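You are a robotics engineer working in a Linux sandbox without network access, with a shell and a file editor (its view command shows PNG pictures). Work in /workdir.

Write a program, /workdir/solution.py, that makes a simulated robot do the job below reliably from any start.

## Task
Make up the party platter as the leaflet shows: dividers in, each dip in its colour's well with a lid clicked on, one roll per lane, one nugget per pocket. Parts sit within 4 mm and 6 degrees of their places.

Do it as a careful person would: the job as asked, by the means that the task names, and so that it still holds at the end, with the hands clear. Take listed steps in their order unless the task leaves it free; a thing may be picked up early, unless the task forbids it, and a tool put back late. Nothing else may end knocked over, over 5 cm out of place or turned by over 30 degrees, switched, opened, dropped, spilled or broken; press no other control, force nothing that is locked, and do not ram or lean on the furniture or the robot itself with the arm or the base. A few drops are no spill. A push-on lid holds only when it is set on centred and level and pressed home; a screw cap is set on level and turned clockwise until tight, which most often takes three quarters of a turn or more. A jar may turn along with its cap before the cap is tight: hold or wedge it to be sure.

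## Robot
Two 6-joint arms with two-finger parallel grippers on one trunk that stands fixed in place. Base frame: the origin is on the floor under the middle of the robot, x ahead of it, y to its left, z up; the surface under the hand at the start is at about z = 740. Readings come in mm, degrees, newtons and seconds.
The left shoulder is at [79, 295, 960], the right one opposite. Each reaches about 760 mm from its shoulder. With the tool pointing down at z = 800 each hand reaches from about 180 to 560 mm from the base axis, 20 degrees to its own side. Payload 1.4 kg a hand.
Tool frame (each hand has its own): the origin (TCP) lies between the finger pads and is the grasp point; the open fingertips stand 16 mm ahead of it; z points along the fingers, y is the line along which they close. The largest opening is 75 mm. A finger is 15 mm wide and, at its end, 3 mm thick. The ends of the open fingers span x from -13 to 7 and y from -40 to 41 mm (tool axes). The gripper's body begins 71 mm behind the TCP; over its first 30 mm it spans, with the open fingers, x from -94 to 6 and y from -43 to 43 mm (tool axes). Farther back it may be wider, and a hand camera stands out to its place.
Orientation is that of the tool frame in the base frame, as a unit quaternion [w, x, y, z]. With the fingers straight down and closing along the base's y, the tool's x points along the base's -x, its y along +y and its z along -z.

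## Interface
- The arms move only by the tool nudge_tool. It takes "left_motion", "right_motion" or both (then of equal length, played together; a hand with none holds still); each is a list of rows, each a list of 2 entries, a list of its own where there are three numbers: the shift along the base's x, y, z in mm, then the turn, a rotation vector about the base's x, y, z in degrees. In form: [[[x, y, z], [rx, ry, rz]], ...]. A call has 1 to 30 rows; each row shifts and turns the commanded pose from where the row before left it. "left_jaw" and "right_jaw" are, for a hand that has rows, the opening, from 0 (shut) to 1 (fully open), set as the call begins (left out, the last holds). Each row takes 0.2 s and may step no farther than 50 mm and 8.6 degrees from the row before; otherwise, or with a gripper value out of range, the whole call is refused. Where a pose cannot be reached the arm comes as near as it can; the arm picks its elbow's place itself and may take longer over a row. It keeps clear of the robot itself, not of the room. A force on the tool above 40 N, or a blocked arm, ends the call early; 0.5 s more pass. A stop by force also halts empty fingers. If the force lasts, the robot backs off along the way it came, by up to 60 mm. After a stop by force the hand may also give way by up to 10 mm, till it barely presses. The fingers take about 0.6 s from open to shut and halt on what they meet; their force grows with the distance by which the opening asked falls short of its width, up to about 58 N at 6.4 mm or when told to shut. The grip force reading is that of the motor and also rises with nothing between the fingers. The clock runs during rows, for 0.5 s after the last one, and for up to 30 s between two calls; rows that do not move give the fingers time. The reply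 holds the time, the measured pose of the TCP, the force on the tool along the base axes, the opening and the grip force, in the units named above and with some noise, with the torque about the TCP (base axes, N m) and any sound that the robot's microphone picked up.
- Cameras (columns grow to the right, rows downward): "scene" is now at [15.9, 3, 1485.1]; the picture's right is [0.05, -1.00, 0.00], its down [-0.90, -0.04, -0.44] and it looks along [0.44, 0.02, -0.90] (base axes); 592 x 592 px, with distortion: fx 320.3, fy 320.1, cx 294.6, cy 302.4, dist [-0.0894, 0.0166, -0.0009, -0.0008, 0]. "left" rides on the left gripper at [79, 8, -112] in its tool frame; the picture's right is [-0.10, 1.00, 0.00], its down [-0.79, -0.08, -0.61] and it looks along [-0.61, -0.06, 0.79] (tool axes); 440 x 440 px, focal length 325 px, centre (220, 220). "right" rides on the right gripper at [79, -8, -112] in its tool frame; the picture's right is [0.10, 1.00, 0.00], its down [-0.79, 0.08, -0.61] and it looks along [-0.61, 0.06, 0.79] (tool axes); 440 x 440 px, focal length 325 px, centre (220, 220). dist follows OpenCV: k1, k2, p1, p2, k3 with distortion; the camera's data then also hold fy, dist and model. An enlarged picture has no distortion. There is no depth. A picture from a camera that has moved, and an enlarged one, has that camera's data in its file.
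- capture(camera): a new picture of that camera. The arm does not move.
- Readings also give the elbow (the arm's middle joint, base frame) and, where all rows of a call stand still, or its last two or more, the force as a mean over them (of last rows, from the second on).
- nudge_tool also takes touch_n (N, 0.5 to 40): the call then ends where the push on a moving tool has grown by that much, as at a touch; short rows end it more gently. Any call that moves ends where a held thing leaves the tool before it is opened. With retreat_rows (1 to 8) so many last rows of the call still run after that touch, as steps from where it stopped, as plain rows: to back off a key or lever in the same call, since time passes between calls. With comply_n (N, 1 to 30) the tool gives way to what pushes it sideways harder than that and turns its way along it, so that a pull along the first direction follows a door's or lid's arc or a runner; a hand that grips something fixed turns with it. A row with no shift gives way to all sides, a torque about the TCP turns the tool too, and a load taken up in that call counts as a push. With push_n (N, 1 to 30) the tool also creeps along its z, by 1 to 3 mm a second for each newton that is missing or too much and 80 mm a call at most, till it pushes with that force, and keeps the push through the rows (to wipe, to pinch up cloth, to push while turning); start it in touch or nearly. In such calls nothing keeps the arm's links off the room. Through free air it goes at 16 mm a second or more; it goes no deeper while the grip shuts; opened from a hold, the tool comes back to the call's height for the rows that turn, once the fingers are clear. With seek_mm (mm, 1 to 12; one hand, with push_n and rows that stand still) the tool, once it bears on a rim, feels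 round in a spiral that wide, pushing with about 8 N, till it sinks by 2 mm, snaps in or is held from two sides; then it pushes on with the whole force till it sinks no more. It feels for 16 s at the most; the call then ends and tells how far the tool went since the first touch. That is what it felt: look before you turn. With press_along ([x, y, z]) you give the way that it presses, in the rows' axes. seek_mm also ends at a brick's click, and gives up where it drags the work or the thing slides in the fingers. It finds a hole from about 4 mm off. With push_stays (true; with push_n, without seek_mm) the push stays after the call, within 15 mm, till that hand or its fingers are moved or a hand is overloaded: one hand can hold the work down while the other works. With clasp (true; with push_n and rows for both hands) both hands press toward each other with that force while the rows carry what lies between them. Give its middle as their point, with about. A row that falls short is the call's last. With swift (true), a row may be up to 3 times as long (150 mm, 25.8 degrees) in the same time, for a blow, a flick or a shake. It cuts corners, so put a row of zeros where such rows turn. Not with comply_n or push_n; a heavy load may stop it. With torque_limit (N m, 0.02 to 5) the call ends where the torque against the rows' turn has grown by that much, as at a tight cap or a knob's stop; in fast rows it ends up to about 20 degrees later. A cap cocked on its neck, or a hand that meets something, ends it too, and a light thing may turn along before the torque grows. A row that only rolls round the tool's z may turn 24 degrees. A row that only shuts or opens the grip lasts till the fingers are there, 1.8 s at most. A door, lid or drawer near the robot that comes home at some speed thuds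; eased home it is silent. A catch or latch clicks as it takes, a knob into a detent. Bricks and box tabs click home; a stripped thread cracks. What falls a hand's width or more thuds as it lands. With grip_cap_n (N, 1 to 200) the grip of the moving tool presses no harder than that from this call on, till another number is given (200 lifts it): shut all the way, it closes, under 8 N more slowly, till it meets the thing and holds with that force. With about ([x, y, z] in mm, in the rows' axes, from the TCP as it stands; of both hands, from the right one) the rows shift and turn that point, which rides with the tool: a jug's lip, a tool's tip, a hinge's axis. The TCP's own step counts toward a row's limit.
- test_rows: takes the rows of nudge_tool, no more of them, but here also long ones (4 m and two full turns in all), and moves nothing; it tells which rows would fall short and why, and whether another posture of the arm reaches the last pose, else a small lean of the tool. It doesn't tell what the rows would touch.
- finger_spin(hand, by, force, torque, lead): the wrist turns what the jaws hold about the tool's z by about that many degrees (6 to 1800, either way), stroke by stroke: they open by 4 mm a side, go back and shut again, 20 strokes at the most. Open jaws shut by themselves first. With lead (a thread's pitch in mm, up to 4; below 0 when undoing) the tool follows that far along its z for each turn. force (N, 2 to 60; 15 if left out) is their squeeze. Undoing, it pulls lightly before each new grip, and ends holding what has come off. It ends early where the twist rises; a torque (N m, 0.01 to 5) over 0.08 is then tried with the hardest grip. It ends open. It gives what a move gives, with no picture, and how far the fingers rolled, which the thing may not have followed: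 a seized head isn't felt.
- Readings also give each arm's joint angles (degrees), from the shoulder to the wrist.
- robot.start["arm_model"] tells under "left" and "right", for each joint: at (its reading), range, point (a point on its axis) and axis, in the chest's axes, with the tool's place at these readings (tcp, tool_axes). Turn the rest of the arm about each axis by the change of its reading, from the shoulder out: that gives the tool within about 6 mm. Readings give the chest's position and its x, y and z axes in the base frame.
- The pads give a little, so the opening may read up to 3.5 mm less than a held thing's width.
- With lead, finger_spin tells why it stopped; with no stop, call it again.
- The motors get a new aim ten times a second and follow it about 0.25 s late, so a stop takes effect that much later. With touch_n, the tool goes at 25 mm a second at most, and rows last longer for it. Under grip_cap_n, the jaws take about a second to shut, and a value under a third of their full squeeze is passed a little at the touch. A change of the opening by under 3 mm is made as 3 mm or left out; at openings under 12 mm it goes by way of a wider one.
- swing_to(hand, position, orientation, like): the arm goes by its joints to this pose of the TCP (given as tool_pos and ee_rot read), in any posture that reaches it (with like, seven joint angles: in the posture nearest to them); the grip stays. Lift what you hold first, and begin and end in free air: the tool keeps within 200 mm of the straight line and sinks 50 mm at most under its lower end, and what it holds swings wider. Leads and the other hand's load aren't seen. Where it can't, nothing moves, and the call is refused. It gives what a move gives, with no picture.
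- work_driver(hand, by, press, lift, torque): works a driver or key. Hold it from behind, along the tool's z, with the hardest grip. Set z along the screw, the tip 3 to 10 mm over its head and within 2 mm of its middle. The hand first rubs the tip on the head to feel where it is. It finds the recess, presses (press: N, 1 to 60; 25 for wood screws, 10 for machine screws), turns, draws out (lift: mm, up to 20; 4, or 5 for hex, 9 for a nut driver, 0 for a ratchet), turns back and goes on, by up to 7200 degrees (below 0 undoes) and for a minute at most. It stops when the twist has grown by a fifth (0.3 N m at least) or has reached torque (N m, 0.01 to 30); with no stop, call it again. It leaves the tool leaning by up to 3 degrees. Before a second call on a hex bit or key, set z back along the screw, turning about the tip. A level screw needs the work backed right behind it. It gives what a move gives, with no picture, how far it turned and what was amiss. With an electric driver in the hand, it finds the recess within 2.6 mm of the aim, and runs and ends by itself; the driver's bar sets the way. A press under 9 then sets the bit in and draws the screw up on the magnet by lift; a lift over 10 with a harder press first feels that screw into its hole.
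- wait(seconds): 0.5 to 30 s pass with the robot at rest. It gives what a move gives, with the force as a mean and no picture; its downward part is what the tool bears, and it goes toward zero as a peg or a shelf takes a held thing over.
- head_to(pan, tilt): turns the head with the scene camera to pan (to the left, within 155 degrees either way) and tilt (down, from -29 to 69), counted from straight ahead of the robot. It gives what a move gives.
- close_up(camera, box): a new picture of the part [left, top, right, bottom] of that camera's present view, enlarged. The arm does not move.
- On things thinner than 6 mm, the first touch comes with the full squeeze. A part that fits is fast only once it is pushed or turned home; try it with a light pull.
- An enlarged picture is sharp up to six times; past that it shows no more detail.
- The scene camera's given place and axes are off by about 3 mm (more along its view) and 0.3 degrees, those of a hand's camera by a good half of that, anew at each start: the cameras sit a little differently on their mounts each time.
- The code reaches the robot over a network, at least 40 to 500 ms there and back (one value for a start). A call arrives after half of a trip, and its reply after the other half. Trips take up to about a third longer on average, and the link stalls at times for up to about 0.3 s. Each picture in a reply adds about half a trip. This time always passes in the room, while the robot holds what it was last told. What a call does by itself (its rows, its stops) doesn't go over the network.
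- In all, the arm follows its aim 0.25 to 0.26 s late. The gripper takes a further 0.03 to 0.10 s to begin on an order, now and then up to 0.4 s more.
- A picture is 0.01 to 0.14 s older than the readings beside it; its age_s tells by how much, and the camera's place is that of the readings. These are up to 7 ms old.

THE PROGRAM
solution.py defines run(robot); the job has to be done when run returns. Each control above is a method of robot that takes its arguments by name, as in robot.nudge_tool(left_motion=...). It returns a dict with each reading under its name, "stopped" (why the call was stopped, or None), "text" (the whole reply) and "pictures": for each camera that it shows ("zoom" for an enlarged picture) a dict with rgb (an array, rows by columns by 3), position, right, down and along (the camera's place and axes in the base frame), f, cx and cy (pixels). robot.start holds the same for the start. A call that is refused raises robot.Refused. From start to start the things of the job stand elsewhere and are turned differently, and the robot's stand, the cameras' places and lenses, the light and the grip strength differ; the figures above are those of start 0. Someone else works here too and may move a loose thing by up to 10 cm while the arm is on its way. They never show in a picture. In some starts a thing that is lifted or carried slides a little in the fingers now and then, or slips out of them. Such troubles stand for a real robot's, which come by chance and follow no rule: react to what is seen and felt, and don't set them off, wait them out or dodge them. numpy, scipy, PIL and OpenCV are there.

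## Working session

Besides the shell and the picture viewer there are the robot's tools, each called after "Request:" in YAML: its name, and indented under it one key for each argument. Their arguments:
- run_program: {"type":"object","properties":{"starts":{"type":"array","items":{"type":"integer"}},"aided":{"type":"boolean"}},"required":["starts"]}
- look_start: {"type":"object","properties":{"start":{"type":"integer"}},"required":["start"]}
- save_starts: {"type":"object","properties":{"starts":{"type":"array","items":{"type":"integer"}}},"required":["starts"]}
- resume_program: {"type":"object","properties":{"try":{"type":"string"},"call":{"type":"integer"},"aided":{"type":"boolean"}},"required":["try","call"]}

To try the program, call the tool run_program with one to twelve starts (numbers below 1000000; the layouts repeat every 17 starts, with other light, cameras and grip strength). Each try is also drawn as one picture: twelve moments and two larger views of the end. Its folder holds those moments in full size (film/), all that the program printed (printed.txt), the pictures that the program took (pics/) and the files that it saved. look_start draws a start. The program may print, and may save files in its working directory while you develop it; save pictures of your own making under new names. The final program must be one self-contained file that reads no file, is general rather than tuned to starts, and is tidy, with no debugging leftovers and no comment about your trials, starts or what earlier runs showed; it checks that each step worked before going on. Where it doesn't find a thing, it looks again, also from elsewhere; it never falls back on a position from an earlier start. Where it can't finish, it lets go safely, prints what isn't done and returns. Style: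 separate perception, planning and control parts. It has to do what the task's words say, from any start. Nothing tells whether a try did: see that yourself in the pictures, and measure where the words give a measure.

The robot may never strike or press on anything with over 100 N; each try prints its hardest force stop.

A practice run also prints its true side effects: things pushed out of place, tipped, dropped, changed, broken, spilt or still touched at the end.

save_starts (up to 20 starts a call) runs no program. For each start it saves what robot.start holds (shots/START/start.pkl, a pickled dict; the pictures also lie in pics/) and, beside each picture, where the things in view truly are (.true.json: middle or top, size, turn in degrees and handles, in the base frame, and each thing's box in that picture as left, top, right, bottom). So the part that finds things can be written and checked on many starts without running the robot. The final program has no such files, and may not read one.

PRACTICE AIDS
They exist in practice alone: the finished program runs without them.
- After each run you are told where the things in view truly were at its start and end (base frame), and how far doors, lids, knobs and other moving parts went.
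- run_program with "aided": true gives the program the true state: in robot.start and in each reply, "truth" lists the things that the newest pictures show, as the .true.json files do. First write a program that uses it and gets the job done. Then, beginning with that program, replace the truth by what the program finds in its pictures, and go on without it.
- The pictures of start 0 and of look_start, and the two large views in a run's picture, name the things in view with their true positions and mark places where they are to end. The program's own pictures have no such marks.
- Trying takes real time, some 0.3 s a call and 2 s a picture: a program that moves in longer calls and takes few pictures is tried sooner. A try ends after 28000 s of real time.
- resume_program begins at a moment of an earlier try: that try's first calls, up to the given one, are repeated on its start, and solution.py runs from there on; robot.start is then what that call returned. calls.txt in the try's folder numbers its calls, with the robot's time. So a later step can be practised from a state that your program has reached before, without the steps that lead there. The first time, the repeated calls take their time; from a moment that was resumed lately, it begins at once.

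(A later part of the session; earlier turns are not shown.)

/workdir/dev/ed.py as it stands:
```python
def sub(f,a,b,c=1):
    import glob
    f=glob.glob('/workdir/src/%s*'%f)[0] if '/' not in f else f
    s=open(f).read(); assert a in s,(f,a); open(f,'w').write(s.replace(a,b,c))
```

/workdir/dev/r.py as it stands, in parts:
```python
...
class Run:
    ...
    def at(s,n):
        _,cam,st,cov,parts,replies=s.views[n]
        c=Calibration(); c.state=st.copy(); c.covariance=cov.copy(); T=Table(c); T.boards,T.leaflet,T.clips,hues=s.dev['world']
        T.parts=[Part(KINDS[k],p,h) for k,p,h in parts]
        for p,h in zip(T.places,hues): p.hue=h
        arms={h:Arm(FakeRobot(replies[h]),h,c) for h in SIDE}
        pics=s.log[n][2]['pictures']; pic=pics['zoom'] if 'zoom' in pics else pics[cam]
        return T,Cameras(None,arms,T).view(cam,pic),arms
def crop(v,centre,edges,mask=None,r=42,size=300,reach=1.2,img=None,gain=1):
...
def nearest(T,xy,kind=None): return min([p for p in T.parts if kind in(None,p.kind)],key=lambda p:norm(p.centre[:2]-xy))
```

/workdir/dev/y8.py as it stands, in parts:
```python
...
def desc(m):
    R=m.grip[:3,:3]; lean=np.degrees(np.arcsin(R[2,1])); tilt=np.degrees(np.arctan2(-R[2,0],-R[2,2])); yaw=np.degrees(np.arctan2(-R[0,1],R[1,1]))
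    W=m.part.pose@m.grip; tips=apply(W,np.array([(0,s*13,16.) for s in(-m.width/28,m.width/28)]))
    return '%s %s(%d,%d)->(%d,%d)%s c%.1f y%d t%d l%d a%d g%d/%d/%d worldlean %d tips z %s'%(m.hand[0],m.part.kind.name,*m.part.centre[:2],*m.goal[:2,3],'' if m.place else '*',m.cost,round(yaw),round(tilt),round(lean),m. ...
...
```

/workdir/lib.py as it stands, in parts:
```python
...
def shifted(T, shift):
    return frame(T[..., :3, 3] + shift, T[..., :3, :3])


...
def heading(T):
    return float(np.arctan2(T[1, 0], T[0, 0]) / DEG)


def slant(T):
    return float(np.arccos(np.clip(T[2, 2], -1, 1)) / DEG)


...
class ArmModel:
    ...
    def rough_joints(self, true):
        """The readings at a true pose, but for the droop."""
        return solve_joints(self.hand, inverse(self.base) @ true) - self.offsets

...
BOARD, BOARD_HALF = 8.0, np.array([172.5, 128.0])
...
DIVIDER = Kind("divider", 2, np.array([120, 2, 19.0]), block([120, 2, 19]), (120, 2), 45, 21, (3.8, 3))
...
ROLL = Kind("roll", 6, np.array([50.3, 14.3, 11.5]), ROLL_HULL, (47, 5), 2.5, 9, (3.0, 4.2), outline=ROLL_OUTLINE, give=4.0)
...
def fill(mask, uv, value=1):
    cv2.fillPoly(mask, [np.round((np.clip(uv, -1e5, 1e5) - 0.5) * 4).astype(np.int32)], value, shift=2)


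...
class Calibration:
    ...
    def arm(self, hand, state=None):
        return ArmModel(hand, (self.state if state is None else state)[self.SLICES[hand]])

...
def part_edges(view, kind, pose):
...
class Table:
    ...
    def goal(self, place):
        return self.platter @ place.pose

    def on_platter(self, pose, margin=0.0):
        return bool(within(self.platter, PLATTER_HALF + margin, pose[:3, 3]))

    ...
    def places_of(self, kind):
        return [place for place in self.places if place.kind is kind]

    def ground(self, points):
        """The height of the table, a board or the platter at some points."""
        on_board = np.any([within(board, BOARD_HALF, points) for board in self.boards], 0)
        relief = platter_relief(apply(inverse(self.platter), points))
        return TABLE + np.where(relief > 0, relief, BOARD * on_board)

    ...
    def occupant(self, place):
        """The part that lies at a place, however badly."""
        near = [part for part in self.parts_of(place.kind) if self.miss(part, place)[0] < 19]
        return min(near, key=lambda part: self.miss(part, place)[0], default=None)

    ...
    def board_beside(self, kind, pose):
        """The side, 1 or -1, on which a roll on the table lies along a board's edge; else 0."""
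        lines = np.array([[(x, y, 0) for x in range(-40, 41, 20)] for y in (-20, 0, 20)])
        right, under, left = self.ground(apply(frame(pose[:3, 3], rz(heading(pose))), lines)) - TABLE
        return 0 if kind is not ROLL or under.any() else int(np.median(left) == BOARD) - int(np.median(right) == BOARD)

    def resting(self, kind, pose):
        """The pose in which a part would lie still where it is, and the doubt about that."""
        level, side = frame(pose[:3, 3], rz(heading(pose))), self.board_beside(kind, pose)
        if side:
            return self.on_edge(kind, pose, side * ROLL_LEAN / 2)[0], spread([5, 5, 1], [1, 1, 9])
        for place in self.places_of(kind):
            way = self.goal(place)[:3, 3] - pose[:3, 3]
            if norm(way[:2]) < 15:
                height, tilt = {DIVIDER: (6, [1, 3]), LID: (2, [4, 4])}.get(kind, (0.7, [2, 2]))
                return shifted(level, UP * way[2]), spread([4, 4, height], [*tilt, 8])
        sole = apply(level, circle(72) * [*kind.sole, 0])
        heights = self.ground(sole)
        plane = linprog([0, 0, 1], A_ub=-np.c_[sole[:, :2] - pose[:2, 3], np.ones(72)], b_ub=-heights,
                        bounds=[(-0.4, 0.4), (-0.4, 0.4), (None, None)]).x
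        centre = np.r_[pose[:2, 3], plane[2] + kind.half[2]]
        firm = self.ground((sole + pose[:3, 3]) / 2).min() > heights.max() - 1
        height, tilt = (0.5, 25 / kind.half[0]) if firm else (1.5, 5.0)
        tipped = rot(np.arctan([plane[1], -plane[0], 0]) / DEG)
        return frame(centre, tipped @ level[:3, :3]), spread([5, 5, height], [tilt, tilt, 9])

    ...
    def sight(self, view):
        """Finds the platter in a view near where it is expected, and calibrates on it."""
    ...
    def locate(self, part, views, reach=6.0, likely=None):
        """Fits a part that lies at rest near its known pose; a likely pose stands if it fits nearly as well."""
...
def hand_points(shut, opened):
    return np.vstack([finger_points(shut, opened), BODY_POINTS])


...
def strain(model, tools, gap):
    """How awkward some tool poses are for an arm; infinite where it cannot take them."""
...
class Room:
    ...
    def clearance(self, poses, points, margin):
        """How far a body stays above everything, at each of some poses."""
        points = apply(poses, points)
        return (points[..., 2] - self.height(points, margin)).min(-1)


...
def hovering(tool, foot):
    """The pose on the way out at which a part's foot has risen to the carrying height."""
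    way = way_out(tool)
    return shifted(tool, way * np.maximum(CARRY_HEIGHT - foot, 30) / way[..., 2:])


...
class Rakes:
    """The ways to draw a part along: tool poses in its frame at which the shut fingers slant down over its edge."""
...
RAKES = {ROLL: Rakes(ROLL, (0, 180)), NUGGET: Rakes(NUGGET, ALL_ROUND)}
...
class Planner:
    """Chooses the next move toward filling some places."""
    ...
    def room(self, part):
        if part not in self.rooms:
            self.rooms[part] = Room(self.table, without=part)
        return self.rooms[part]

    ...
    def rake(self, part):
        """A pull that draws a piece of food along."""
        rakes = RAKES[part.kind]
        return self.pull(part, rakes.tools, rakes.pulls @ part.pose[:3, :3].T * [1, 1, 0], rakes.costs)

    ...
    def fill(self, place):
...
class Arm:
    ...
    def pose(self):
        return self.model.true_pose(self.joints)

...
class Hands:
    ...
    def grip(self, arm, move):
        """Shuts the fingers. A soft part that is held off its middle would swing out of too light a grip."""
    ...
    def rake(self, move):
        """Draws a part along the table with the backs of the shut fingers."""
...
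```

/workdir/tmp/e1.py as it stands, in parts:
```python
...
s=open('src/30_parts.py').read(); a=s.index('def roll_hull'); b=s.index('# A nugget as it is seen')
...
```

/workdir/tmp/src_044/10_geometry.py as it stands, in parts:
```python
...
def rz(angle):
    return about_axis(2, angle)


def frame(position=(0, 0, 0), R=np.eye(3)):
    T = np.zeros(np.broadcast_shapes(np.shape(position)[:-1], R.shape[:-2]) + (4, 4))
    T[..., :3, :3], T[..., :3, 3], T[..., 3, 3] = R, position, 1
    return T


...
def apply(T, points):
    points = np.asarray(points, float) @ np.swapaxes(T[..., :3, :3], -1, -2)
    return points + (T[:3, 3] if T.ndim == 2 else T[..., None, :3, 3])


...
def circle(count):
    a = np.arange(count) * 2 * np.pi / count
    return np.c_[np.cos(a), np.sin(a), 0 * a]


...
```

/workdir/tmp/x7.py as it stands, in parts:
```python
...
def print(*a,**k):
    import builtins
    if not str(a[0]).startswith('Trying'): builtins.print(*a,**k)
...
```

```bash
cd /workdir && cat src/55_sight.py; grep -n "MOVE l roll(1[67]" runs/0[34]*/out.txt -A1 | cut -c1-200 | tail -50
```

```text
# ======================================================================================
# Perception: the parts, the boards and the leaflet
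# ======================================================================================

def hue(view):
    return wrap(cv2.cvtColor(smooth(view.rgb, 0.8), cv2.COLOR_RGB2HSV)[..., 0] - 20) + 20


def golden(view):
    return ramp(view.layer(hue), 14, 20) * ramp(view.layer(hue), 43, 38)


def crust(view):
    return ramp(view.layer(colourfulness), 0.36, 0.48) * golden(view)


def sauce(view):
    return ramp(view.layer(colourfulness), 0.32, 0.46) * (1 - golden(view)) * (view.layer(hue) < 75)


def tint(view):
    """Colourfulness, with more weight on purple, which shows only faintly through a cup's wall."""
    rgb = smooth(view.rgb, 0.8)
    return view.layer(colourfulness) + np.maximum(rgb[..., 2] - rgb[..., 1], 0) / (rgb.max(2) + 25)


def browning(view):
    rgb = smooth(view.rgb, 0.8)
    return (rgb[..., 0] - rgb[..., 2]) / (rgb.max(2) + 12)


def greenness(view):
    rgb = smooth(view.rgb, 0.7)
    return rgb[..., 1] - np.maximum(rgb[..., 0], rgb[..., 2])


def bright_green(view):
    """Brightest on a divider's top edge; its faces are darker, or mirror what is near."""
    return np.maximum(view.layer(greenness), 0) * smooth(view.rgb[..., 1], 0.7) / 150


def green(view):
    """Even all over a divider, so that it falls off at its outline."""
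    return ramp(view.layer(greenness) / (smooth(view.rgb[..., 1], 0.7) + 25), 0.03, 0.2)


def whiteness(view):
    return np.log(smooth(view.rgb.min(2), 0.6) + 20)


def hue_at(view, points):
    """The hue of the colourful ones among some points."""
    uv = view.project(points)[None]
    weight = sample(view.layer(colourfulness), uv)[0] ** 4 * view.clear(uv[0]) + 1e-9
    at = np.clip(uv[0], 0, np.array(view.covered.shape[::-1]) - 1).astype(int)
    return float(np.angle(weight @ np.exp(1j * DEG * view.layer(hue)[at[:, 1], at[:, 0]])) / DEG)


def sauce_hue(view, pose):
    spots = lathe((4, 0), (10, 0)) if fallen(CUP, pose) else lathe((8, SAUCE_LEVEL), (18, SAUCE_LEVEL))
    return hue_at(view, apply(pose, spots))


def ring_edges(view, pose, radius, z, side, layer, least):
    ring = circle(60)
    points, outward = apply(pose, ring * radius + UP * z), ring @ pose[:3, :3].T
    return Edges(points, across(view, points, np.cross(pose[:3, 2], outward), outward * side), layer, least)


def divider_edges(view, pose):
    """The stripe of the top edge, and the outline of the ends: upright from the side, else a corner."""
    (length, width, height), (along, sideways, upward) = DIVIDER_RIDGE, pose[:3, :3].T
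    ridge = apply(pose, np.linspace((4 - length, 0, height), (length - 4, 0, height), 40))
    m = across(view, ridge, along, sideways)
    stripe = width * (m @ sideways) * view.focal[0] / np.maximum(view.local(ridge)[:, 2], 20)
    edges, eye = [Edges(ridge, m, bright_green, 2, stripe, swells=False)], apply(inverse(pose), view.eye)
    for x in (-length, length):
        near = -1 if eye[0] / x > 1 else 1
        if abs(eye[1]) > 0.4 * eye[2]:
            tangent, end = upward, [(x, near * width * np.sign(eye[1]), z) for z in (-4.5, -1.5, 1.5, 4.5)]
        else:
            tangent, end = sideways, [(x, y, height if near > 0 else -DIVIDER.half[2]) for y in (-0.5, 0.5)]
        end = apply(pose, end)
        edges.append(Edges(end, across(view, end, tangent, along * x), green, 0.1, weight=2.0, farther=2.0))
    return edges


def cup_edges(view, pose):
    """The border of the sauce or of the lip in front of it, the pale lip's outline, and a lifted cup's foot."""
    border, lip = (ring_edges(view, pose, radius, z, 1, colourfulness, 0.04)
                   for radius, z in ((SAUCE_RADIUS, SAUCE_LEVEL), (CUP_LIP[0], CUP.half[2])))
    hidden = ((border.points - lip.points) * lip.outward).sum(1) > 0
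    border.points[hidden] = lip.points[hidden]
    edges = [border, replace(ring_edges(view, pose, CUP_LIP[1], CUP.half[2], 1, whiteness, 0.08), sure=False)]
    if pose[2, 3] > TABLE + 2 * RIM_TOP:
        points, outward = silhouette(view, apply(pose, CUP.hull), 1.5)
        low = apply(inverse(pose), points)[:, 2] < 4
        edges.append(Edges(points[low], outward[low], redness_of_light, 10, sure=False))
    return edges


def sauce_edges(view, pose):
    """The outline of the sauce behind a cup's clear wall, and the border of its bottom, which is pale if it faces up."""
    body, ring, axis = apply(pose, SAUCE.outline), circle(60) @ pose[:3, :3].T, pose[:3, 2]
    toward = unit(view.eye - body[:60])
    near = ((ring * toward).sum(1) > 0.2) & (toward @ axis < -0.1)
    foot = body[:60][near]
    return [Edges(*silhouette(view, body, 2.0), tint, 0.04),
            Edges(foot, across(view, foot, np.cross(axis, ring[near]), axis), whiteness, 0.06, sure=upturned(pose))]


def hollow(view, pose):
    """Whether a dark hole shows where a cup's sauce should be, as in the ring of an empty well."""
    uv = view.project(apply(pose, lathe(*((radius, SAUCE_LEVEL - 2) for radius in (5, 11, 17)))))
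    colour, brightness = (sample(image, uv[None])[0] for image in (view.layer(colourfulness), view.rgb.max(2)))
    dark = (colour < 0.25) & (brightness < brightness[colour.argmax()]) | (colour.max() < 0.25) & (brightness < 150)
    return (dark & view.clear(uv)).mean() > 0.15


def part_edges(view, kind, pose):
    if kind is DIVIDER:
        return divider_edges(view, pose)
    if kind is LID:
        return [ring_edges(view, pose, radius, LID.half[2], side, whiteness, 0.03)
                for radius, side in ((LID.half[0], 1), (LID_INNER, -1))]
    if kind is CUP and unit(view.eye - pose[:3, 3]) @ pose[:3, 2] > 0.1:
        return cup_edges(view, pose)
    if kind in (CUP, SAUCE):
        return sauce_edges(view, pose)
    return [Edges(*silhouette(view, apply(pose, kind.outline), 2.0), browning, 0.04)]


# How far a part may lie from where it is expected in the hand, along the tool's axes.
IN_HAND = {DIVIDER: spread([3, 1, 1.5], [1, 2, 1]), CUP: spread([3, 1.5, 1.5], [2, 4, 2]), LID: spread([3, 1.5, 1], [2, 3, 2]),
           ROLL: spread([4, 1.5, 1.5], [1.2, 1.2, 3]), NUGGET: spread([4, 2, 1.5], [4, 4, 8])}


def squashed(kind, direction, amount):
    """A soft kind as it looks in the fingers: squeezed along a direction, and a little longer."""
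    across_grip = kind.outline @ direction
    share = amount / np.ptp(across_grip)
    return replace(kind, outline=(kind.outline - np.outer(across_grip, direction) * share) * [1.035, 1, 1])


def divider_slide(views, pose):
    """How far along its length a divider seems to lie from a pose that is right in all else."""
    along, slides = np.arange(-220, 221, 4), np.arange(-100, 101, 4)
    points, votes = apply(pose, np.outer(along, [1, 0, 0]) + UP * 8), np.zeros(len(along))
    for view, covered in views:
        uv = view.project(points)
        votes += (sample(view.layer(green), uv[None])[0] - 0.5) * (view.clear(uv, covered) & (view.local(points)[:, 2] > 20))
    return slides[np.argmax((abs(along - slides[:, None]) <= DIVIDER.half[0]) @ votes - abs(slides) / 40)]


def fit_part(kind, views, expected, doubt, start=None, reach=5.0):
    """views: pairs of a view and the mask of what hides the part in it."""
    noise, swell = (0.8, 0.7) if kind.food else (0.45, 2.0 if kind is DIVIDER else 1e-3)
    reaches = np.geomspace(reach, 2.5 * noise, 4)

    def edges_at(pose):
        return [(view, edges, covered) for view, covered in views for edges in part_edges(view, kind, pose)]

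    fit = fit_pose(edges_at, expected, doubt, reaches, noise, start, swell)
    if kind is DIVIDER and abs(slide := divider_slide(views, fit.pose)) > 6:
        start = shifted(fit.pose, slide * fit.pose[:3, 0])
        along = start[:3, 0] * ((start - expected)[:3, 3] @ start[:3, 0])
        slid = fit_pose(edges_at, shifted(expected, along), doubt, reaches, noise, start, swell)
        return max(fit, slid, key=lambda fit: fit.share)
    return fit


def table_grid(z, step):
    return ground_grid((130, -680), (860, 680), z, step)


def search_dividers(view, covered):
    grid = table_grid(TABLE + BOARD + DIVIDER.half[2], 2)
    top, seen = view.flatten(view.layer(greenness) / (view.rgb[..., 1] + 25), grid, covered)
    count, labels = cv2.connectedComponents(((top > 0.08) & seen).astype(np.uint8))
    found = []
    for points in (grid[labels == k] for k in range(1, count)):
        if len(points) > 120:
            spreads, axes = np.linalg.eigh(np.cov(points[:, :2].T))
            length = np.sqrt(3 * spreads[1]) / DIVIDER.half[0]
            yaw = wrap(np.arctan2(axes[1, 1], axes[0, 1]) / DEG, 180)
            found.append((min(length, 1 / length), frame(points.mean(0), rz(yaw))))
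    return found


def search_patches(view, covered):
    """Patches of any colour and of about a cup's size, each with a score."""
    def bands(points):
        radius = np.linalg.norm(points, axis=-1)
        return radius < 15, abs(radius - 33) < 3

    image = ramp(view.layer(tint), 0.25, 0.45)
    return search_shape(view, image, table_grid(TABLE + CUP.half[0], 2), bands, 36, [0], 3, 40, covered)


def search_parts(view, kind, covered):
    """Rough poses at which parts of a kind may lie, each with a score up to about one."""
    def bands(points):
        radius = np.linalg.norm(points, axis=-1)
        if kind is LID:
            off = abs(radius - (LID.half[0] + LID_INNER) / 2)
            return off < 1.3, (off > 2.5) & (off < 5)
        outside = radius - SAUCE_RADIUS if kind is CUP else outside_box(points, kind.half, 6 if kind is ROLL else 15)
        return outside < -2, (outside > 3) & (outside < 9)

    if kind is DIVIDER:
        return search_dividers(view, covered)
    image, level, step = {LID: (4 * view.layer(whiteness), LID.half[2], 1), CUP: (1.4 * view.layer(sauce), SAUCE_LEVEL, 2)
                          }.get(kind, (view.layer(crust), 0, 2))
    yaws = [0] if kind.round else np.arange(0, 180, 6 if kind is ROLL else 15)
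    grid = table_grid(TABLE + BOARD + kind.half[2] + level, step)
    found = search_shape(view, image, grid, bands, kind.half[0] + 10, yaws, kind.count + 6, 1.7 * kind.half[1], covered)
    return [(score, shifted(pose, -UP * level)) for score, pose in found]


runs/033_start39/out.txt:132:#477 t1137 MOVE l roll(177,471)->(239,153) c2.6 y0 t0 l0 a0 g28/44/33
runs/033_start39/out.txt-133-  seen #480 [ 2.9  0.7  0.2  0.5  0.1  0.4] (112, 120) ERR [ 1.6 -0.1 -0.4] yaw 0 tilt 2
--
runs/033_start51/out.txt:140:#522 t1287 MOVE l roll(176,400)->(236,402)* c7.4 y180 t0 l-46 a0 g0/0/0
runs/033_start51/out.txt-141-  seen #524 [ -0.2   2.3   1.0 -11.9  -4.7   0.2] (109, 111) ERR [-1.3  3.1 -0.7] yaw 2 tilt 2
runs/033_start51/out.txt:142:#524 t1294 MOVE l roll(176,403)->(236,405)* c8.9 y180 t0 l-51 a0 g0/0/0
runs/033_start51/out.txt-143-  seen #526 [-0.1 -1.1 -0.3  0.2  2.4 -0.6] (119, 124) ERR [-1.4  1.9 -1.0] yaw 2 tilt 2
--
runs/034_start56/out.txt:111:#438 t1025 MOVE l roll(176,470)->(240,152) c2.4 y0 t-10 l0 a2 g28/44/33
runs/034_start56/out.txt-112-  seen #441 [ 1.2 -0.4  0.4  0.2 -0.0  0.0] (113, 123) ERR [-1.0 -1.7 -0.4] yaw 1 tilt 2
--
runs/035_start67/out.txt:111:#453 t1155 MOVE l roll(174,452)->(273,133) c2.6 y0 t0 l0 a14 g28/44/33
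runs/035_start67/out.txt-112-  seen #456 [ 0.7 -0.7  0.2  0.0 -0.0 -0.4] (71, 74) ERR [-0.2 -3.0 -0.6] yaw -0 tilt 2
--
runs/035_start68/out.txt:106:#444 t1065 MOVE l roll(176,399)->(236,401)* c7.4 y180 t0 l-46 a0 g0/0/0
runs/035_start68/out.txt-107-  seen #446 [  0.2   3.4   1.1 -11.1  -4.1   0.2] (113, 115) ERR [-0.9  3.1 -0.7] yaw 2 tilt 2
runs/035_start68/out.txt:108:#446 t1072 MOVE l roll(177,403)->(236,405)* c8.1 y180 t0 l-51 a0 g0/0/0
runs/035_start68/out.txt-109-  seen #448 [-0.3 -1.1 -0.8  0.3  3.0 -0.4] (121, 125) ERR [-1.2  2.0 -1.5] yaw 2 tilt 2
--
runs/038_start85/out.txt:113:#447 t963 MOVE l roll(176,400)->(236,401)* c7.7 y180 t0 l-46 a0 g0/0/0
runs/038_start85/out.txt-114-  seen #449 [ -0.6   3.5   1.4 -10.6  -3.7   0.4] (115, 115) ERR [-2.2  3.6 -0.8] yaw 2 tilt 2
runs/038_start85/out.txt:115:#449 t970 MOVE l roll(175,403)->(211,404)* c11.3 y180 t0 l-51 a0 g0/0/0
runs/038_start85/out.txt-116-  seen #451 [ 0.4 -0.7 -0.2  0.8 -1.1 -0.4] (121, 124) ERR [-1.8  2.8 -0.9] yaw 2 tilt 2
--
runs/038_start90/out.txt:125:#495 t1190 MOVE l roll(177,470)->(241,152) c2.6 y0 t0 l0 a0 g28/44/33
runs/038_start90/out.txt-126-  seen #498 [ 2.2  0.6  0.6  0.3 -0.1 -0.1] (111, 120) ERR [ 0.4 -1.0 -0.4] yaw 1 tilt 2
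--
runs/039_start153/out.txt:107:#436 t1015 MOVE l roll(176,400)->(212,399)* c11.1 y180 t0 l-51 a0 g0/0/0
runs/039_start153/out.txt-108-  seen #438 [ 1.6  2.6  0.0 -1.6 -4.2  2.3] (124, 126) ERR [-0.2  2.7 -0.7] yaw 1 tilt 2
--
runs/039_start158/out.txt:116:#454 t970 MOVE l roll(176,470)->(239,153) c2.5 y0 t-10 l0 a17 g28/44/33
runs/039_start158/out.txt-117-  seen #457 [ 3.4  0.0  0.9  0.3 -0.2  0.3] (118, 125) ERR [ 0.9 -1.3 -0.3] yaw 1 tilt 2
--
runs/044_start203/out.txt:109:#445 t951 MOVE l roll(173,453)->(273,133) c2.6 y0 t0 l0 a14 g28/44/33
runs/044_start203/out.txt-110-  seen #448 [ 1.7 -1.5  0.3  0.1 -0.2 -0.4] (70, 72) 
--
runs/044_start204/out.txt:110:#458 t992 MOVE l roll(176,402)->(212,402)* c11.0 y180 t0 l-51 a0 g0/0/0
runs/044_start204/out.txt-111-  seen #460 [ 1.1  0.9 -0.3 -0.1 -3.5  0.8] (121, 125) 
--
runs/048_start170/out.txt:41:#161 t347 MOVE l roll(175,400)->(211,400)* c11.2 y180 t0 l-51 a0 g0/0/0
runs/048_start170/out.txt-42-  seen #163 [ -1.4   0.4  -0.2  -3.0 -21.9   4.5] (121, 125) ERR [-3.9  0.9 -0.9] yaw 3 tilt 2
--
runs/049_start170/out.txt:51:#187 t388 MOVE l roll(175,400)->(211,400)* c11.1 y180 t0 l-51 a0 g0/0/0
runs/049_start170/out.txt-52-  seen #189 [ -1.9   0.1  -0.4  -2.8 -21.8   3.9] (116, 124) ERR [-4.3  0.6 -1.1] yaw 3 tilt 2
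```

```bash
cd /workdir/dev && cat > t27.py <<'EOF'
from r import *
np.set_printoptions(precision=1,suppress=True,linewidth=200)
ims=[]
for name,n in (('049_start170',189),('044_start204',460),('039_start153',438)):
    R=Run(name); T,v,arms=R.at(n); p=nearest(T,(176,400),ROLL)
    print(name,v.camera,'eye',v.eye,'boards',[ (b[:2,3],round(heading(b),1)) for b in T.boards],'near edge',T.boards[0][0,3]-BOARD_HALF[0],T.boards[1][0,3]-BOARD_HALF[0])
    print(' before',p.centre,heading(p.pose),slant(p.pose))
    T.sight(v) if T.on_platter(p.pose,40) else None
    f=T.locate(p,[v],9); print(' fit',f.pose[:3,3],heading(f.pose),slant(f.pose),f.matched,f.visible)
    for x in (180,178,176,175,174,173,172):
        q=p.pose.copy(); q[0,3]=x; r,_=T.resting(ROLL,q); print('  ',x,r[:3,3],round(slant(r),1),T.board_beside(ROLL,q))
    ims.append(crop(v,p.centre,part_edges(v,ROLL,f.pose),r=70,size=440))
    ims.append(v.rgb.astype(np.uint8))
cv2.imwrite('/workdir/tmp/a.png',np.vstack([np.hstack(ims[0::2]),np.hstack(ims[1::2])])[...,::-1])
EOF
python3 t27.py; cat ../src/57_furniture.py
```

```text
049_start170 left eye [ 323.4  477.4  896.9] boards [(array([ 343.0,  296.5]), 0.0), (array([ 344.0, -330.5]), 0.0)] near edge 170.5221359867602 171.5221359867602
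 before [ 175.6  400.5  759.3] 89.48878523197754 0.07178699003708755
 fit [ 173.7  400.6  758.9] 92.86575287483032 21.987167974156392 116 124
   180 [ 180.0  400.5  759.5] 0.0 0
   178 [ 178.0  400.5  759.5] 0.0 0
   176 [ 176.0  400.5  759.5] 0.0 0
   175 [ 175.0  400.5  759.5] 0.0 0
   174 [ 174.0  400.5  758.9] 22.0 0
   173 [ 173.0  400.5  758.6] 21.9 0
   172 [ 172.0  400.5  758.5] 21.9 0
044_start204 left eye [ 322.9  480.3  897.1] boards [(array([ 342.8,  295.8]), -0.0), (array([ 342.8, -331.2]), 0.0)] near edge 170.34992409422756 170.34992409422756
 before [ 176.4  402.1  759.7] 89.93622330713625 1.5718730457820465
 fit [ 175.3  402.0  759.6] 91.66707711104686 5.3553727594207 122 125
   180 [ 180.0  402.1  759.5] 0.0 0
   178 [ 178.0  402.1  759.5] 0.0 0
   176 [ 176.0  402.1  759.5] 0.0 0
   175 [ 175.0  402.1  759.5] 0.0 0
   174 [ 174.0  402.1  758.9] 22.1 0
   173 [ 173.0  402.1  758.6] 22.0 0
   172 [ 172.0  402.1  758.4] 21.9 0
039_start153 left eye [ 327.6  475.3  897.3] boards [(array([ 342.5,  295.8]), -0.0), (array([ 344.5, -331.2]), 0.0)] near edge 169.9535655425708 171.9535655425708
 before [ 176.2  400.1  759.2] 89.19602439298139 0.21862275016935742
 fit [ 175.7  401.8  759.6] 91.91224980341391 5.32787931302649 125 126
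   180 [ 180.0  400.1  759.5] 0.0 0
   178 [ 178.0  400.1  759.5] 0.0 0
   176 [ 176.0  400.1  759.5] 0.0 0
   175 [ 175.0  400.1  759.5] 0.0 0
   174 [ 174.0  400.1  759.5] 0.0 0
   173 [ 173.0  400.1  758.7] 22.0 0
   172 [ 172.0  400.1  758.5] 21.9 0
def edge_strength(view):
    light = np.log(smooth(view.rgb, 0.8) + 10)
    light = np.dstack([light[..., 1], 2 * (light[..., :2] - light[..., 1:])])
    slope = np.sqrt(sum((d ** 2).sum(-1) for d in np.gradient(light, axis=(0, 1))))
    return np.where(view.covered_by_robot, 0.6, ramp(slope, 0.01, 0.05))


def ink(view):
    light = smooth(view.rgb[..., 1], 1.0)
    return ramp(light / (cv2.dilate(light, np.ones((25, 25))) + 1), 0.85, 0.55)


class Pattern:
    """Points of a thing that stands on the table, with how much of a picture's layer each should show."""

    def __init__(self, layer, points, weights):
        self.layer, self.points, self.weights = layer, points, weights

    def search(self, view, middle, reach, step=5, turns=range(-12, 13, 2), distrust=0.2):
        """The pose, within a reach of another, at which the pattern lies best on a picture.

        Poses much nearer or farther than the one given have to fit better.
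        """
        places = ground_grid(middle[:2, 3] - reach, middle[:2, 3] + reach, TABLE, step).reshape(-1, 1, 3)
        turned = middle[:3, :3] @ rz(np.array(turns))
        scores = np.array([sample(view.layer(self.layer), view.project(places + self.points @ R.T)) @ self.weights
                           for R in turned]) - distrust * ((places[:, 0, 0] - middle[0, 3]) / reach[0]) ** 2
        turn, place = np.unravel_index(scores.argmax(), scores.shape)
        return frame(places[place, 0], turned[turn])

    def refine(self, view, pose):
        return self.search(view, pose, (14, 14), 1, np.arange(-2, 2.1, 0.5), 0)


def board_pattern():
    outline = np.vstack([np.linspace(a, b, 16)[1:-1] for a, b in zip(BOARD_TOP, np.roll(BOARD_TOP, 1, 0))])
    return Pattern(edge_strength, outline, np.full(len(outline), 1 / len(outline)))


def leaflet_pattern():
    """The leaflet's face bears two rows of four drawings, each shaped like a diamond."""
    across, up = combinations(np.arange(-187, 188, 17), np.arange(0.06, 0.8, 0.047))
    drawn = abs(across % 102 - 51) / 48 + abs(up % 0.425 - 0.2) / 0.095 < 1
    return Pattern(ink, np.c_[up * LEAFLET[1, 0], across, up * LEAFLET[1, 2]], (drawn - drawn.mean()) / drawn.sum())


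BOARD_PATTERN, LEAFLET_PATTERN = board_pattern(), leaflet_pattern()


def search_furniture(view, platter):
    """The board on each side of the platter, and the leaflet that leans back behind it."""
    boards = [BOARD_PATTERN.search(view, frame(platter[:3, 3] + (-10, side * 380, 0)), (130, 95)) for side in (1, -1)]
    leaflet = LEAFLET_PATTERN.search(view, frame(platter[:3, 3] + (230, 0, 0)), (130, 200), step=10)
    return [BOARD_PATTERN.refine(view, board) for board in boards], LEAFLET_PATTERN.refine(view, leaflet)
```

View /workdir/tmp/a.png

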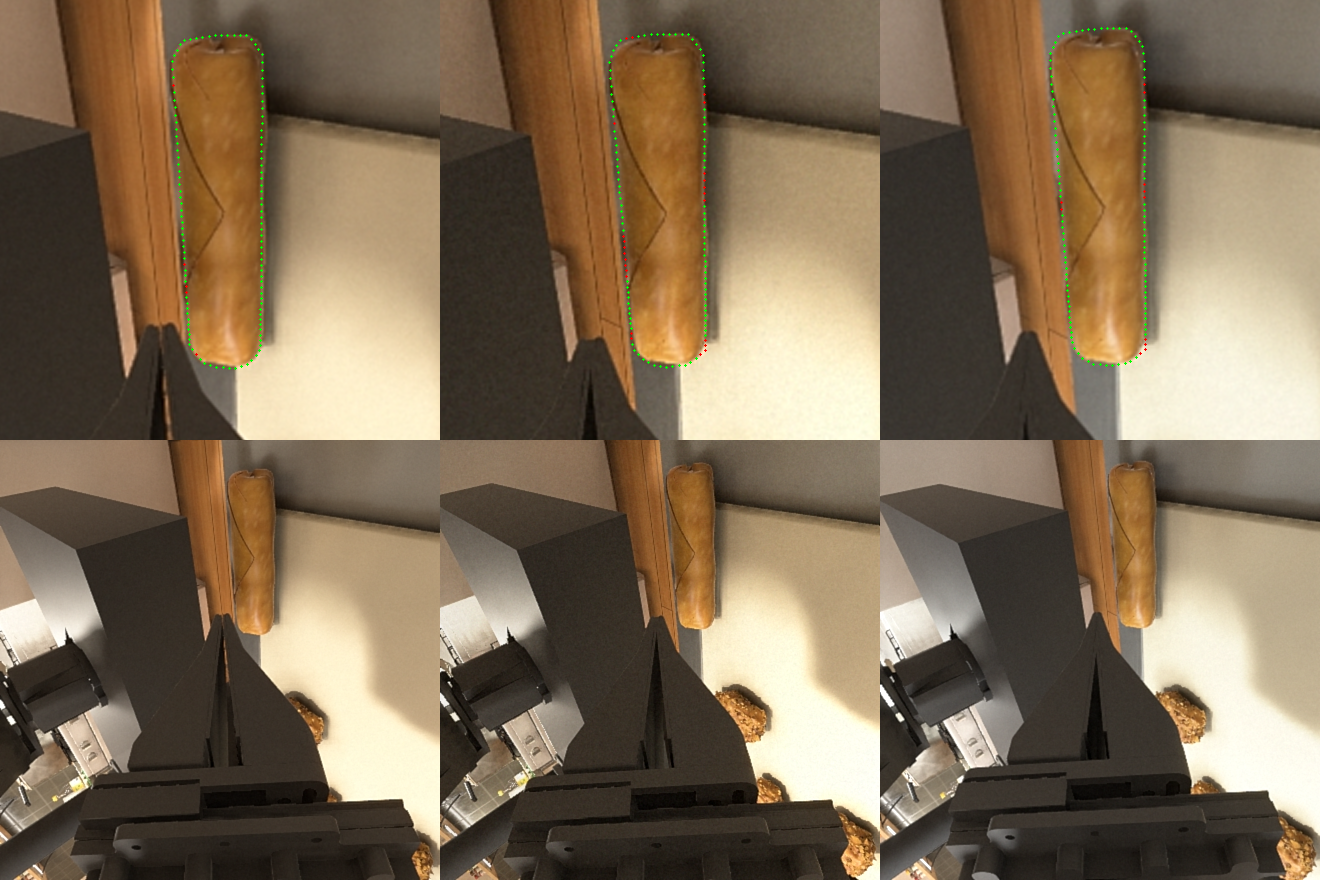

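```bash
cd /workdir && python3 - <<'EOF'
import sys; sys.path[:0]=['dev']
from ed import *
sub('60','''        sole = apply(level, circle(72) * [*kind.sole, 0])
        heights = self.ground(sole)
        plane = linprog([0, 0, 1], A_ub=-np.c_[sole[:, :2] - pose[:2, 3], np.ones(72)], b_ub=-heights,
                        bounds=[(-0.4, 0.4), (-0.4, 0.4), (None, None)]).x
        centre = np.r_[pose[:2, 3], plane[2] + kind.half[2]]
        firm = self.ground((sole + pose[:3, 3]) / 2).min() > heights.max() - 1
''','''        rim, middle, core = apply(level, circle(72) * [*kind.sole, 0] * np.reshape([1, 0.5, 0.2], (3, 1, 1)))
        sole = np.vstack([rim, middle, core])
        heights = self.ground(sole)
        plane = linprog([0, 0, 1], A_ub=-np.c_[sole[:, :2] - pose[:2, 3], np.ones(len(sole))], b_ub=-heights,
                        bounds=[(-0.4, 0.4), (-0.4, 0.4), (None, None)]).x
        centre = np.r_[pose[:2, 3], plane[2] + kind.half[2]]
        firm = self.ground(middle).min() > heights.max() - 1
''')
EOF
./build.sh; grep -n "def apply" -A6 src/10_geometry.py; cd dev; cat > t28.py <<'EOF'
from r import *
import time
np.set_printoptions(precision=1,suppress=True,linewidth=200)
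def _desc(m):
    if not m: return 'none'
    R=m.grip[:3,:3]; lean=np.degrees(np.arcsin(R[2,1])); tilt=np.degrees(np.arctan2(-R[2,0],-R[2,2])); yaw=np.degrees(np.arctan2(-R[0,1],R[1,1]))
    return '%s %s(%d,%d)->(%d,%d)%s c%.1f y%d t%d l%d a%d g%d/%d/%d'%(m.hand[0],m.part.kind.name,*m.part.centre[:2],*m.goal[:2,3],'' if m.place else '*',m.cost,round(yaw),round(tilt),round(lean),m.grip[0,3]*(m.part.kind in(ROLL,DIVIDER)),m.width,m.pick_gap,m.release_gap)
if __name__=='__main__':
  for name,n in (('049_start170',189),('044_start204',460)):
    R=Run(name); T,v,arms=R.at(n); p=nearest(T,(176,400),ROLL)
    f=T.locate(p,[v],9); print(' fit',f.pose[:3,3],heading(f.pose),slant(f.pose),f.matched,f.visible)
    place=[pl for pl in T.places_of(ROLL) if not T.occupant(pl)][0]
    print('offsets',T.calibration.arm('left').offsets)
    for x in (178,176,174,173,172,170):
      for yaw in (90,93):
        p.pose=T.resting(ROLL,frame((x,400.5,759.5),rz(yaw)))[0]; t=time.time(); m=Planner(T).fill(place)
        print('  ',x,yaw,round(slant(p.pose)),_desc(m),'%.1fs'%(time.time()-t))
EOF
python3 t28.py
```

```text
64:def apply(T, points):
65-    points = np.asarray(points, float) @ np.swapaxes(T[..., :3, :3], -1, -2)
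66-    return points + (T[:3, 3] if T.ndim == 2 else T[..., None, :3, 3])
67-
68-
69-def shifted(T, shift):
70-    return frame(T[..., :3, 3] + shift, T[..., :3, :3])
 fit [ 174.4  400.4  759.8] 90.21687240713204 0.4307389168423431 112 124
offsets [-0.2  0.4 -0.1  1.0 -1.3  0.5]
   178 90 0 l roll(178,400)->(238,400)* c8.0 y180 t0 l-46 a0 g0/0/0 0.7s
   178 93 0 l roll(178,400)->(237,403)* c8.2 y180 t0 l-46 a0 g0/0/0 0.7s
   176 90 0 l roll(176,400)->(212,400)* c11.0 y180 t0 l-51 a0 g0/0/0 0.6s
   176 93 0 l roll(176,400)->(235,403)* c8.4 y180 t0 l-46 a0 g0/0/0 0.6s
   174 90 0 l roll(174,400)->(210,400)* c11.3 y180 t0 l-51 a0 g0/0/0 0.7s
   174 93 0 l roll(174,400)->(209,402)* c11.5 y180 t0 l-51 a0 g0/0/0 0.6s
   173 90 0 l roll(173,400)->(400,300)* c28.6 y180 t10 l-36 a32 g27/34/32 0.7s
   173 93 0 l roll(173,400)->(208,402)* c11.6 y180 t0 l-51 a0 g0/0/0 0.7s
   172 90 0 l roll(172,400)->(400,300)* c31.9 y180 t10 l-42 a32 g27/33/32 0.6s
   172 93 0 l roll(172,400)->(400,300)* c32.0 y180 t10 l-42 a32 g27/33/32 0.6s
   170 90 14 none 0.4s
   170 93 22 none 0.2s
 fit [ 175.3  402.0  759.6] 91.66707711104686 5.3553727594207 122 125
offsets [-0.3  0.2 -0.1  0.9 -1.0  0.5]
   178 90 0 l roll(178,400)->(238,400)* c8.0 y180 t0 l-46 a0 g0/0/0 0.8s
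   178 93 0 l roll(178,400)->(237,403)* c7.5 y180 t0 l-46 a0 g0/0/0 0.8s
   176 90 0 l roll(176,400)->(212,400)* c10.3 y180 t0 l-51 a0 g0/0/0 0.7s
   176 93 0 l roll(176,400)->(235,403)* c8.5 y180 t0 l-46 a0 g0/0/0 0.7s
   174 90 0 l roll(174,400)->(210,400)* c11.3 y180 t0 l-51 a0 g0/0/0 0.8s
   174 93 0 l roll(174,400)->(209,402)* c11.6 y180 t0 l-51 a0 g0/0/0 0.7s
   173 90 0 l roll(173,400)->(350,325)* c28.6 y180 t10 l-36 a32 g27/34/32 0.8s
   173 93 0 l roll(173,400)->(208,402)* c11.7 y180 t0 l-51 a0 g0/0/0 0.7s
   172 90 0 l roll(172,400)->(325,325)* c31.9 y0 t-10 l42 a32 g27/33/32 0.6s
   172 93 0 l roll(172,400)->(350,325)* c32.0 y180 t10 l-42 a32 g27/33/32 0.7s
   170 90 14 none 0.4s
   170 93 22 none 0.2s
```

```bash
cd /workdir/dev; cat > t29.py <<'EOF'
from t28 import *
R=Run('049_start170'); T,v,arms=R.at(189); p=nearest(T,(176,400),ROLL)
model=T.calibration.arm('left')
for x in (176,172,168):
    p.pose=frame((x,400.5,759.5),rz(90)); P=Planner(T); room=P.room(p); rk=RAKES[ROLL]
    pulls=rk.pulls@p.pose[:3,:3].T*[1,1,0]; tools=p.pose@rk.tools
    sel=np.flatnonzero((pulls[:,0]>0)&(pulls[:,0]<40))
    print('x',x,len(sel))
    for k in sel:
        Rr=rk.tools[k,:3,:3]; lean=np.degrees(np.arcsin(Rr[2,1])); tilt=np.degrees(np.arctan2(-Rr[2,0],-Rr[2,2]))
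        t=tools[k:k+1]; ab=hovering(t,748.)
        s=[strain(model,y,6)[0] for y in (t,ab,shifted(t,pulls[k]))]
        q=model.rough_joints(t)[0]
        cl=room.clearance(t,hand_points(0,0),1)[0]
        if abs(tilt)<16 and np.isfinite(s[0]): print('  l%d t%d tip'%(round(lean),round(tilt)),apply(t[0],[[0,0,16]])[0],'strain',np.array(s),'q',q,'clear %.1f'%cl, 'q above',model.rough_joints(ab)[0])
EOF
python3 t29.py | head -70
```

```text
x 176 336
  l51 t-15 tip [ 156.1  398.7  768.8] strain [ 1.0  0.7  0.0] q [-40.3  48.1 115.3  66.8 108.6  64.7] clear 23.5 q above [-33.2  46.8 100.0  84.5 103.0  69.3]
  l56 t-15 tip [ 153.8  397.9  768.0] strain [ 0.9  inf  0.1] q [-39.4  52.3 112.2  70.4 109.8  68.0] clear 16.1 q above [-31.4  52.5  93.5  90.1 103.0  72.6]
  l56 t-15 tip [ 156.2  398.7  769.6] strain [ 0.5  inf  0.1] q [-39.3  52.3 111.6  71.1 109.7  68.1] clear 17.7 q above [-31.3  52.7  92.6  90.8 103.0  72.6]
  l51 t0 tip [ 155.9  400.5  768.6] strain [ 0.9  0.3  0.0] q [-31.4  43.3 120.8  62.1 115.7  68.8] clear 27.1 q above [-25.4  42.7 103.8  81.3 111.2  73.0]
  l56 t0 tip [ 153.5  400.5  767.8] strain [ 0.8  inf  0.0] q [-30.6  48.2 117.3  66.1 116.8  71.5] clear 23.7 q above [-24.0  49.1  96.8  87.3 111.4  75.7]
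  l56 t0 tip [ 156.0  400.5  769.5] strain [ 0.5  inf  0.0] q [-30.4  48.1 116.7  66.9 116.6  71.7] clear 25.3 q above [-23.9  49.3  96.0  88.0 111.3  75.8]
  l56 t15 tip [ 153.8  403.1  768.0] strain [ 0.9  0.7  0.0] q [-21.4  45.5 122.3  62.3 123.9  75.7] clear 20.8 q above [-16.5  46.4 101.0  84.4 120.0  79.2]
  l56 t15 tip [ 156.2  402.3  769.6] strain [ 0.6  0.7  0.0] q [-21.0  45.4 121.7  63.1 123.6  76.0] clear 22.4 q above [-16.2  46.6 100.3  85.1 119.8  79.4]
  l-51 t0 tip [ 155.9  400.5  768.6] strain [ 0.7  0.2  0.0] q [-13.0  40.9 128.9  60.2 101.6 -98.7] clear 27.1 q above [-10.2  39.2 111.5  79.5  99.4 -96.9]
  l-56 t0 tip [ 151.0  400.5  766.1] strain [ 1.0  0.6  0.0] q [-12.7  46.1 126.0  62.9 102.1 -97.6] clear 22.0 q above [ -9.6  45.6 105.4  84.3  99.5 -95.9]
  l-56 t0 tip [ 153.5  400.5  767.8] strain [ 0.6  0.7  0.0] q [-12.6  46.0 125.4  63.6 102.0 -97.6] clear 23.7 q above [ -9.5  45.7 104.6  84.9  99.4 -95.8]
  l-56 t0 tip [ 156.0  400.5  769.5] strain [ 0.3  0.8  0.0] q [-12.5  45.9 124.8  64.4 101.9 -97.5] clear 25.3 q above [ -9.5  45.8 103.9  85.6  99.4 -95.8]
  l-51 t15 tip [ 156.1  398.7  768.8] strain [ 0.9  0.6  0.0] q [ -23.0   42.7  123.5   65.9   94.9 -104.6] clear 26.4 q above [ -18.4   41.6  106.3   84.3   91.1 -101.8]
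  l-56 t15 tip [ 153.8  397.9  768.0] strain [ 0.8  inf  0.0] q [ -22.2   47.6  120.2   69.1   95.3 -102.5] clear 22.8 q above [-17.2  48.0  99.4  89.5  91.0 -99.9]
  l-56 t15 tip [ 156.2  398.7  769.6] strain [ 0.5  inf  0.0] q [ -22.2   47.5  119.5   69.8   95.3 -102.5] clear 24.4 q above [-17.2  48.2  98.6  90.2  91.0 -99.9]
x 172 336
  l-56 t0 tip [ 152.0  400.5  769.5] strain [ 0.8  0.7  0.0] q [-12.7  45.5 125.9  63.7 102.1 -97.6] clear 25.3 q above [ -9.6  45.2 105.1  85.0  99.5 -95.9]
x 168 336
```

```bash
cd /workdir/dev; cat > t30.py <<'EOF'
from t28 import *
import lib
R=Run('049_start170'); T,v,arms=R.at(189); p=nearest(T,(176,400),ROLL)
place=[pl for pl in T.places_of(ROLL) if not T.occupant(pl)][0]
for leans,ov in (((40,46,51,56),range(22,6,-3)),((40,46,51,56),range(22,3,-3)),((40,46,51,55,58),range(22,3,-3)),((40,46,51,55,58,61),range(22,0,-3))):
    RAKES[ROLL]=Rakes(ROLL,(0,180),leans,ov); print(leans,ov)
    for x in (174,173,172,171,170,168,166):
        p.pose=frame((x,400.5,759.5),rz(90)); t=time.time(); m=Planner(T).rake(p)
        print('  ',x,_desc(m),apply(p.pose@m.grip,[[0,0,16]])[0] if m else '','%.1fs'%(time.time()-t))
EOF
python3 t30.py
```

```text
(40, 46, 51, 56) range(22, 6, -3)Traceback (most recent call last):
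  File "/workdir/dev/t30.py", line 9, in <module>
    print('  ',x,_desc(m),apply(p.pose@m.grip,[[0,0,16]])[0] if m else '','%.1fs'%(time.time()-t))
                 ^^^^^
NameError: name '_desc' is not defined
```

```bash
cd /workdir/dev; sed -i 's/_desc/desc/g' t28.py t30.py; python3 t30.py
```

```text
(40, 46, 51, 56) range(22, 6, -3)
   174 l roll(174,400)->(210,400)* c11.3 y180 t0 l-51 a0 g0/0/0 [ 153.9  400.5  768.6] 0.1s
   173 none  0.1s
   172 none  0.1s
   171 none  0.1s
   170 none  0.1s
   168 none  0.1s
   166 none  0.1s
(40, 46, 51, 56) range(22, 3, -3)
   174 l roll(174,400)->(210,400)* c11.3 y180 t0 l-51 a0 g0/0/0 [ 153.9  400.5  768.6] 0.1s
   173 l roll(173,400)->(209,400)* c12.1 y180 t0 l-51 a0 g0/0/0 [ 155.2  400.5  770.5] 0.1s
   172 l roll(172,400)->(208,400)* c12.3 y180 t0 l-51 a0 g0/0/0 [ 154.2  400.5  770.5] 0.1s
   171 none  0.1s
   170 none  0.1s
   168 none  0.1s
   166 none  0.1s
(40, 46, 51, 55, 58) range(22, 3, -3)
   174 l roll(174,400)->(210,400)* c11.3 y180 t0 l-51 a0 g0/0/0 [ 153.9  400.5  768.6] 0.1s
   173 l roll(173,400)->(209,400)* c12.1 y180 t0 l-51 a0 g0/0/0 [ 155.2  400.5  770.5] 0.1s
   172 l roll(172,400)->(208,400)* c12.3 y180 t0 l-51 a0 g0/0/0 [ 154.2  400.5  770.5] 0.1s
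   171 none  0.1s
   170 none  0.1s
   168 none  0.1s
   166 none  0.1s
(40, 46, 51, 55, 58, 61) range(22, 0, -3)
   174 l roll(174,400)->(234,400)* c10.1 y180 t0 l-46 a0 g0/0/0 [ 158.2  400.5  772.0] 0.2s
   173 l roll(173,400)->(209,400)* c12.1 y180 t0 l-51 a0 g0/0/0 [ 155.2  400.5  770.5] 0.1s
   172 l roll(172,400)->(208,400)* c12.3 y180 t0 l-51 a0 g0/0/0 [ 154.2  400.5  770.5] 0.1s
   171 l roll(171,400)->(207,400)* c13.3 y180 t0 l-51 a0 g0/0/0 [ 155.5  400.5  772.4] 0.2s
   170 none  0.1s
   168 none  0.1s
   166 none  0.1s
```

```bash
cd /workdir/dev; cat > t30.py <<'EOF'
from t28 import *
import lib
R=Run('049_start170'); T,v,arms=R.at(189); p=nearest(T,(176,400),ROLL)
place=[pl for pl in T.places_of(ROLL) if not T.occupant(pl)][0]
for leans,ov,pu in (((40,46,51,56),range(22,3,-3),(60,36,18)),((40,46,51,55,58),range(22,3,-3),(60,36,18))):
    RAKES[ROLL]=Rakes(ROLL,(0,180),leans,ov,pu); print(leans,ov)
    for x in (178,176,174,173,172,171,170,168,166):
        p.pose=frame((x,400.5,759.5),rz(90)); t=time.time(); m=Planner(T).rake(p)
        print('  ',x,desc(m),apply(p.pose@m.grip,[[0,0,16]])[0] if m else '','%.1fs'%(time.time()-t))
p.pose=frame((171,400.5,759.5),rz(90)); rk=Rakes(ROLL,(0,180),(56,),(7,),(36,)); model=T.calibration.arm('left'); room=Planner(T).room(p)
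for t,pl in zip(p.pose@rk.tools,rk.pulls@p.pose[:3,:3].T):
    if pl[0]>0 and abs(t[2,0])<.1:
        for sh in (0,.35,1):
            tt=shifted(t,pl*sh)[None]; ab=hovering(tt,748.)
            print(sh,[ (strain(model,s,6)[0].round(1),room.clearance(s,hand_points(0,0),1)[0].round()) for s in (tt,shifted(tt,(ab-tt)[:,:3,3]*.3),shifted(tt,(ab-tt)[:,:3,3]*.6),ab)],model.rough_joints(ab)[0],ab[0,:3,3])
EOF
python3 t30.py
```

```text
(40, 46, 51, 56) range(22, 3, -3)
   178 l roll(178,400)->(238,400)* c8.0 y180 t0 l-46 a0 g0/0/0 [ 157.8  400.5  767.8] 0.2s
   176 l roll(176,400)->(236,400)* c9.0 y180 t0 l-46 a0 g0/0/0 [ 158.0  400.5  769.9] 0.1s
   174 l roll(174,400)->(210,400)* c11.3 y180 t0 l-51 a0 g0/0/0 [ 153.9  400.5  768.6] 0.1s
   173 l roll(173,400)->(209,400)* c12.1 y180 t0 l-51 a0 g0/0/0 [ 155.2  400.5  770.5] 0.1s
   172 l roll(172,400)->(208,400)* c12.3 y180 t0 l-51 a0 g0/0/0 [ 154.2  400.5  770.5] 0.1s
   171 none  0.1s
   170 none  0.1s
   168 none  0.1s
   166 none  0.1s
(40, 46, 51, 55, 58) range(22, 3, -3)
   178 l roll(178,400)->(238,400)* c8.0 y180 t0 l-46 a0 g0/0/0 [ 157.8  400.5  767.8] 0.2s
   176 l roll(176,400)->(236,400)* c9.0 y180 t0 l-46 a0 g0/0/0 [ 158.0  400.5  769.9] 0.2s
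   174 l roll(174,400)->(210,400)* c11.3 y180 t0 l-51 a0 g0/0/0 [ 153.9  400.5  768.6] 0.2s
   173 l roll(173,400)->(209,400)* c12.1 y180 t0 l-51 a0 g0/0/0 [ 155.2  400.5  770.5] 0.2s
   172 l roll(172,400)->(208,400)* c12.3 y180 t0 l-51 a0 g0/0/0 [ 154.2  400.5  770.5] 0.2s
   171 none  0.2s
   170 l roll(170,400)->(188,400)* c14.8 y180 t0 l-55 a0 g0/0/0 [ 152.4  400.5  771.0] 0.2s
   168 none  0.1s
   166 none  0.1s
0 [(np.float64(inf), np.float64(25.0)), (np.float64(0.8), np.float64(35.0)), (np.float64(0.2), np.float64(51.0)), (np.float64(inf), np.float64(72.0))] [-24.2  48.5  97.5  87.1 111.6  75.6] [ 241.3  400.5  830.4]
0.35 [(np.float64(0.1), np.float64(23.0)), (np.float64(0.0), np.float64(35.0)), (np.float64(0.3), np.float64(51.0)), (np.float64(inf), np.float64(72.0))] [-23.4  50.5  93.6  89.3 110.9  76.1] [ 253.9  400.5  830.4]
1 [(np.float64(0.0), np.float64(20.0)), (np.float64(0.2), np.float64(35.0)), (np.float64(0.7), np.float64(51.0)), (np.float64(inf), np.float64(72.0))] [-21.9  54.4  85.7  93.5 109.7  77.0] [ 277.3  400.5  830.4]
0 [(np.float64(0.9), np.float64(25.0)), (np.float64(0.6), np.float64(35.0)), (np.float64(0.1), np.float64(51.0)), (np.float64(0.7), np.float64(72.0))] [ -9.6  45.1 105.4  84.8  99.5 -95.9] [ 241.3  400.5  830.4]
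0.35 [(np.float64(0.1), np.float64(23.0)), (np.float64(0.0), np.float64(35.0)), (np.float64(0.2), np.float64(51.0)), (np.float64(1.0), np.float64(72.0))] [ -9.2  47.0 101.5  86.8  99.2 -95.7] [ 253.9  400.5  830.4]
1 [(np.float64(0.0), np.float64(20.0)), (np.float64(0.0), np.float64(35.0)), (np.float64(0.5), np.float64(51.0)), (np.float64(inf), np.float64(72.0))] [ -8.6  50.8  93.8  90.8  98.7 -95.3] [ 277.3  400.5  830.4]
```

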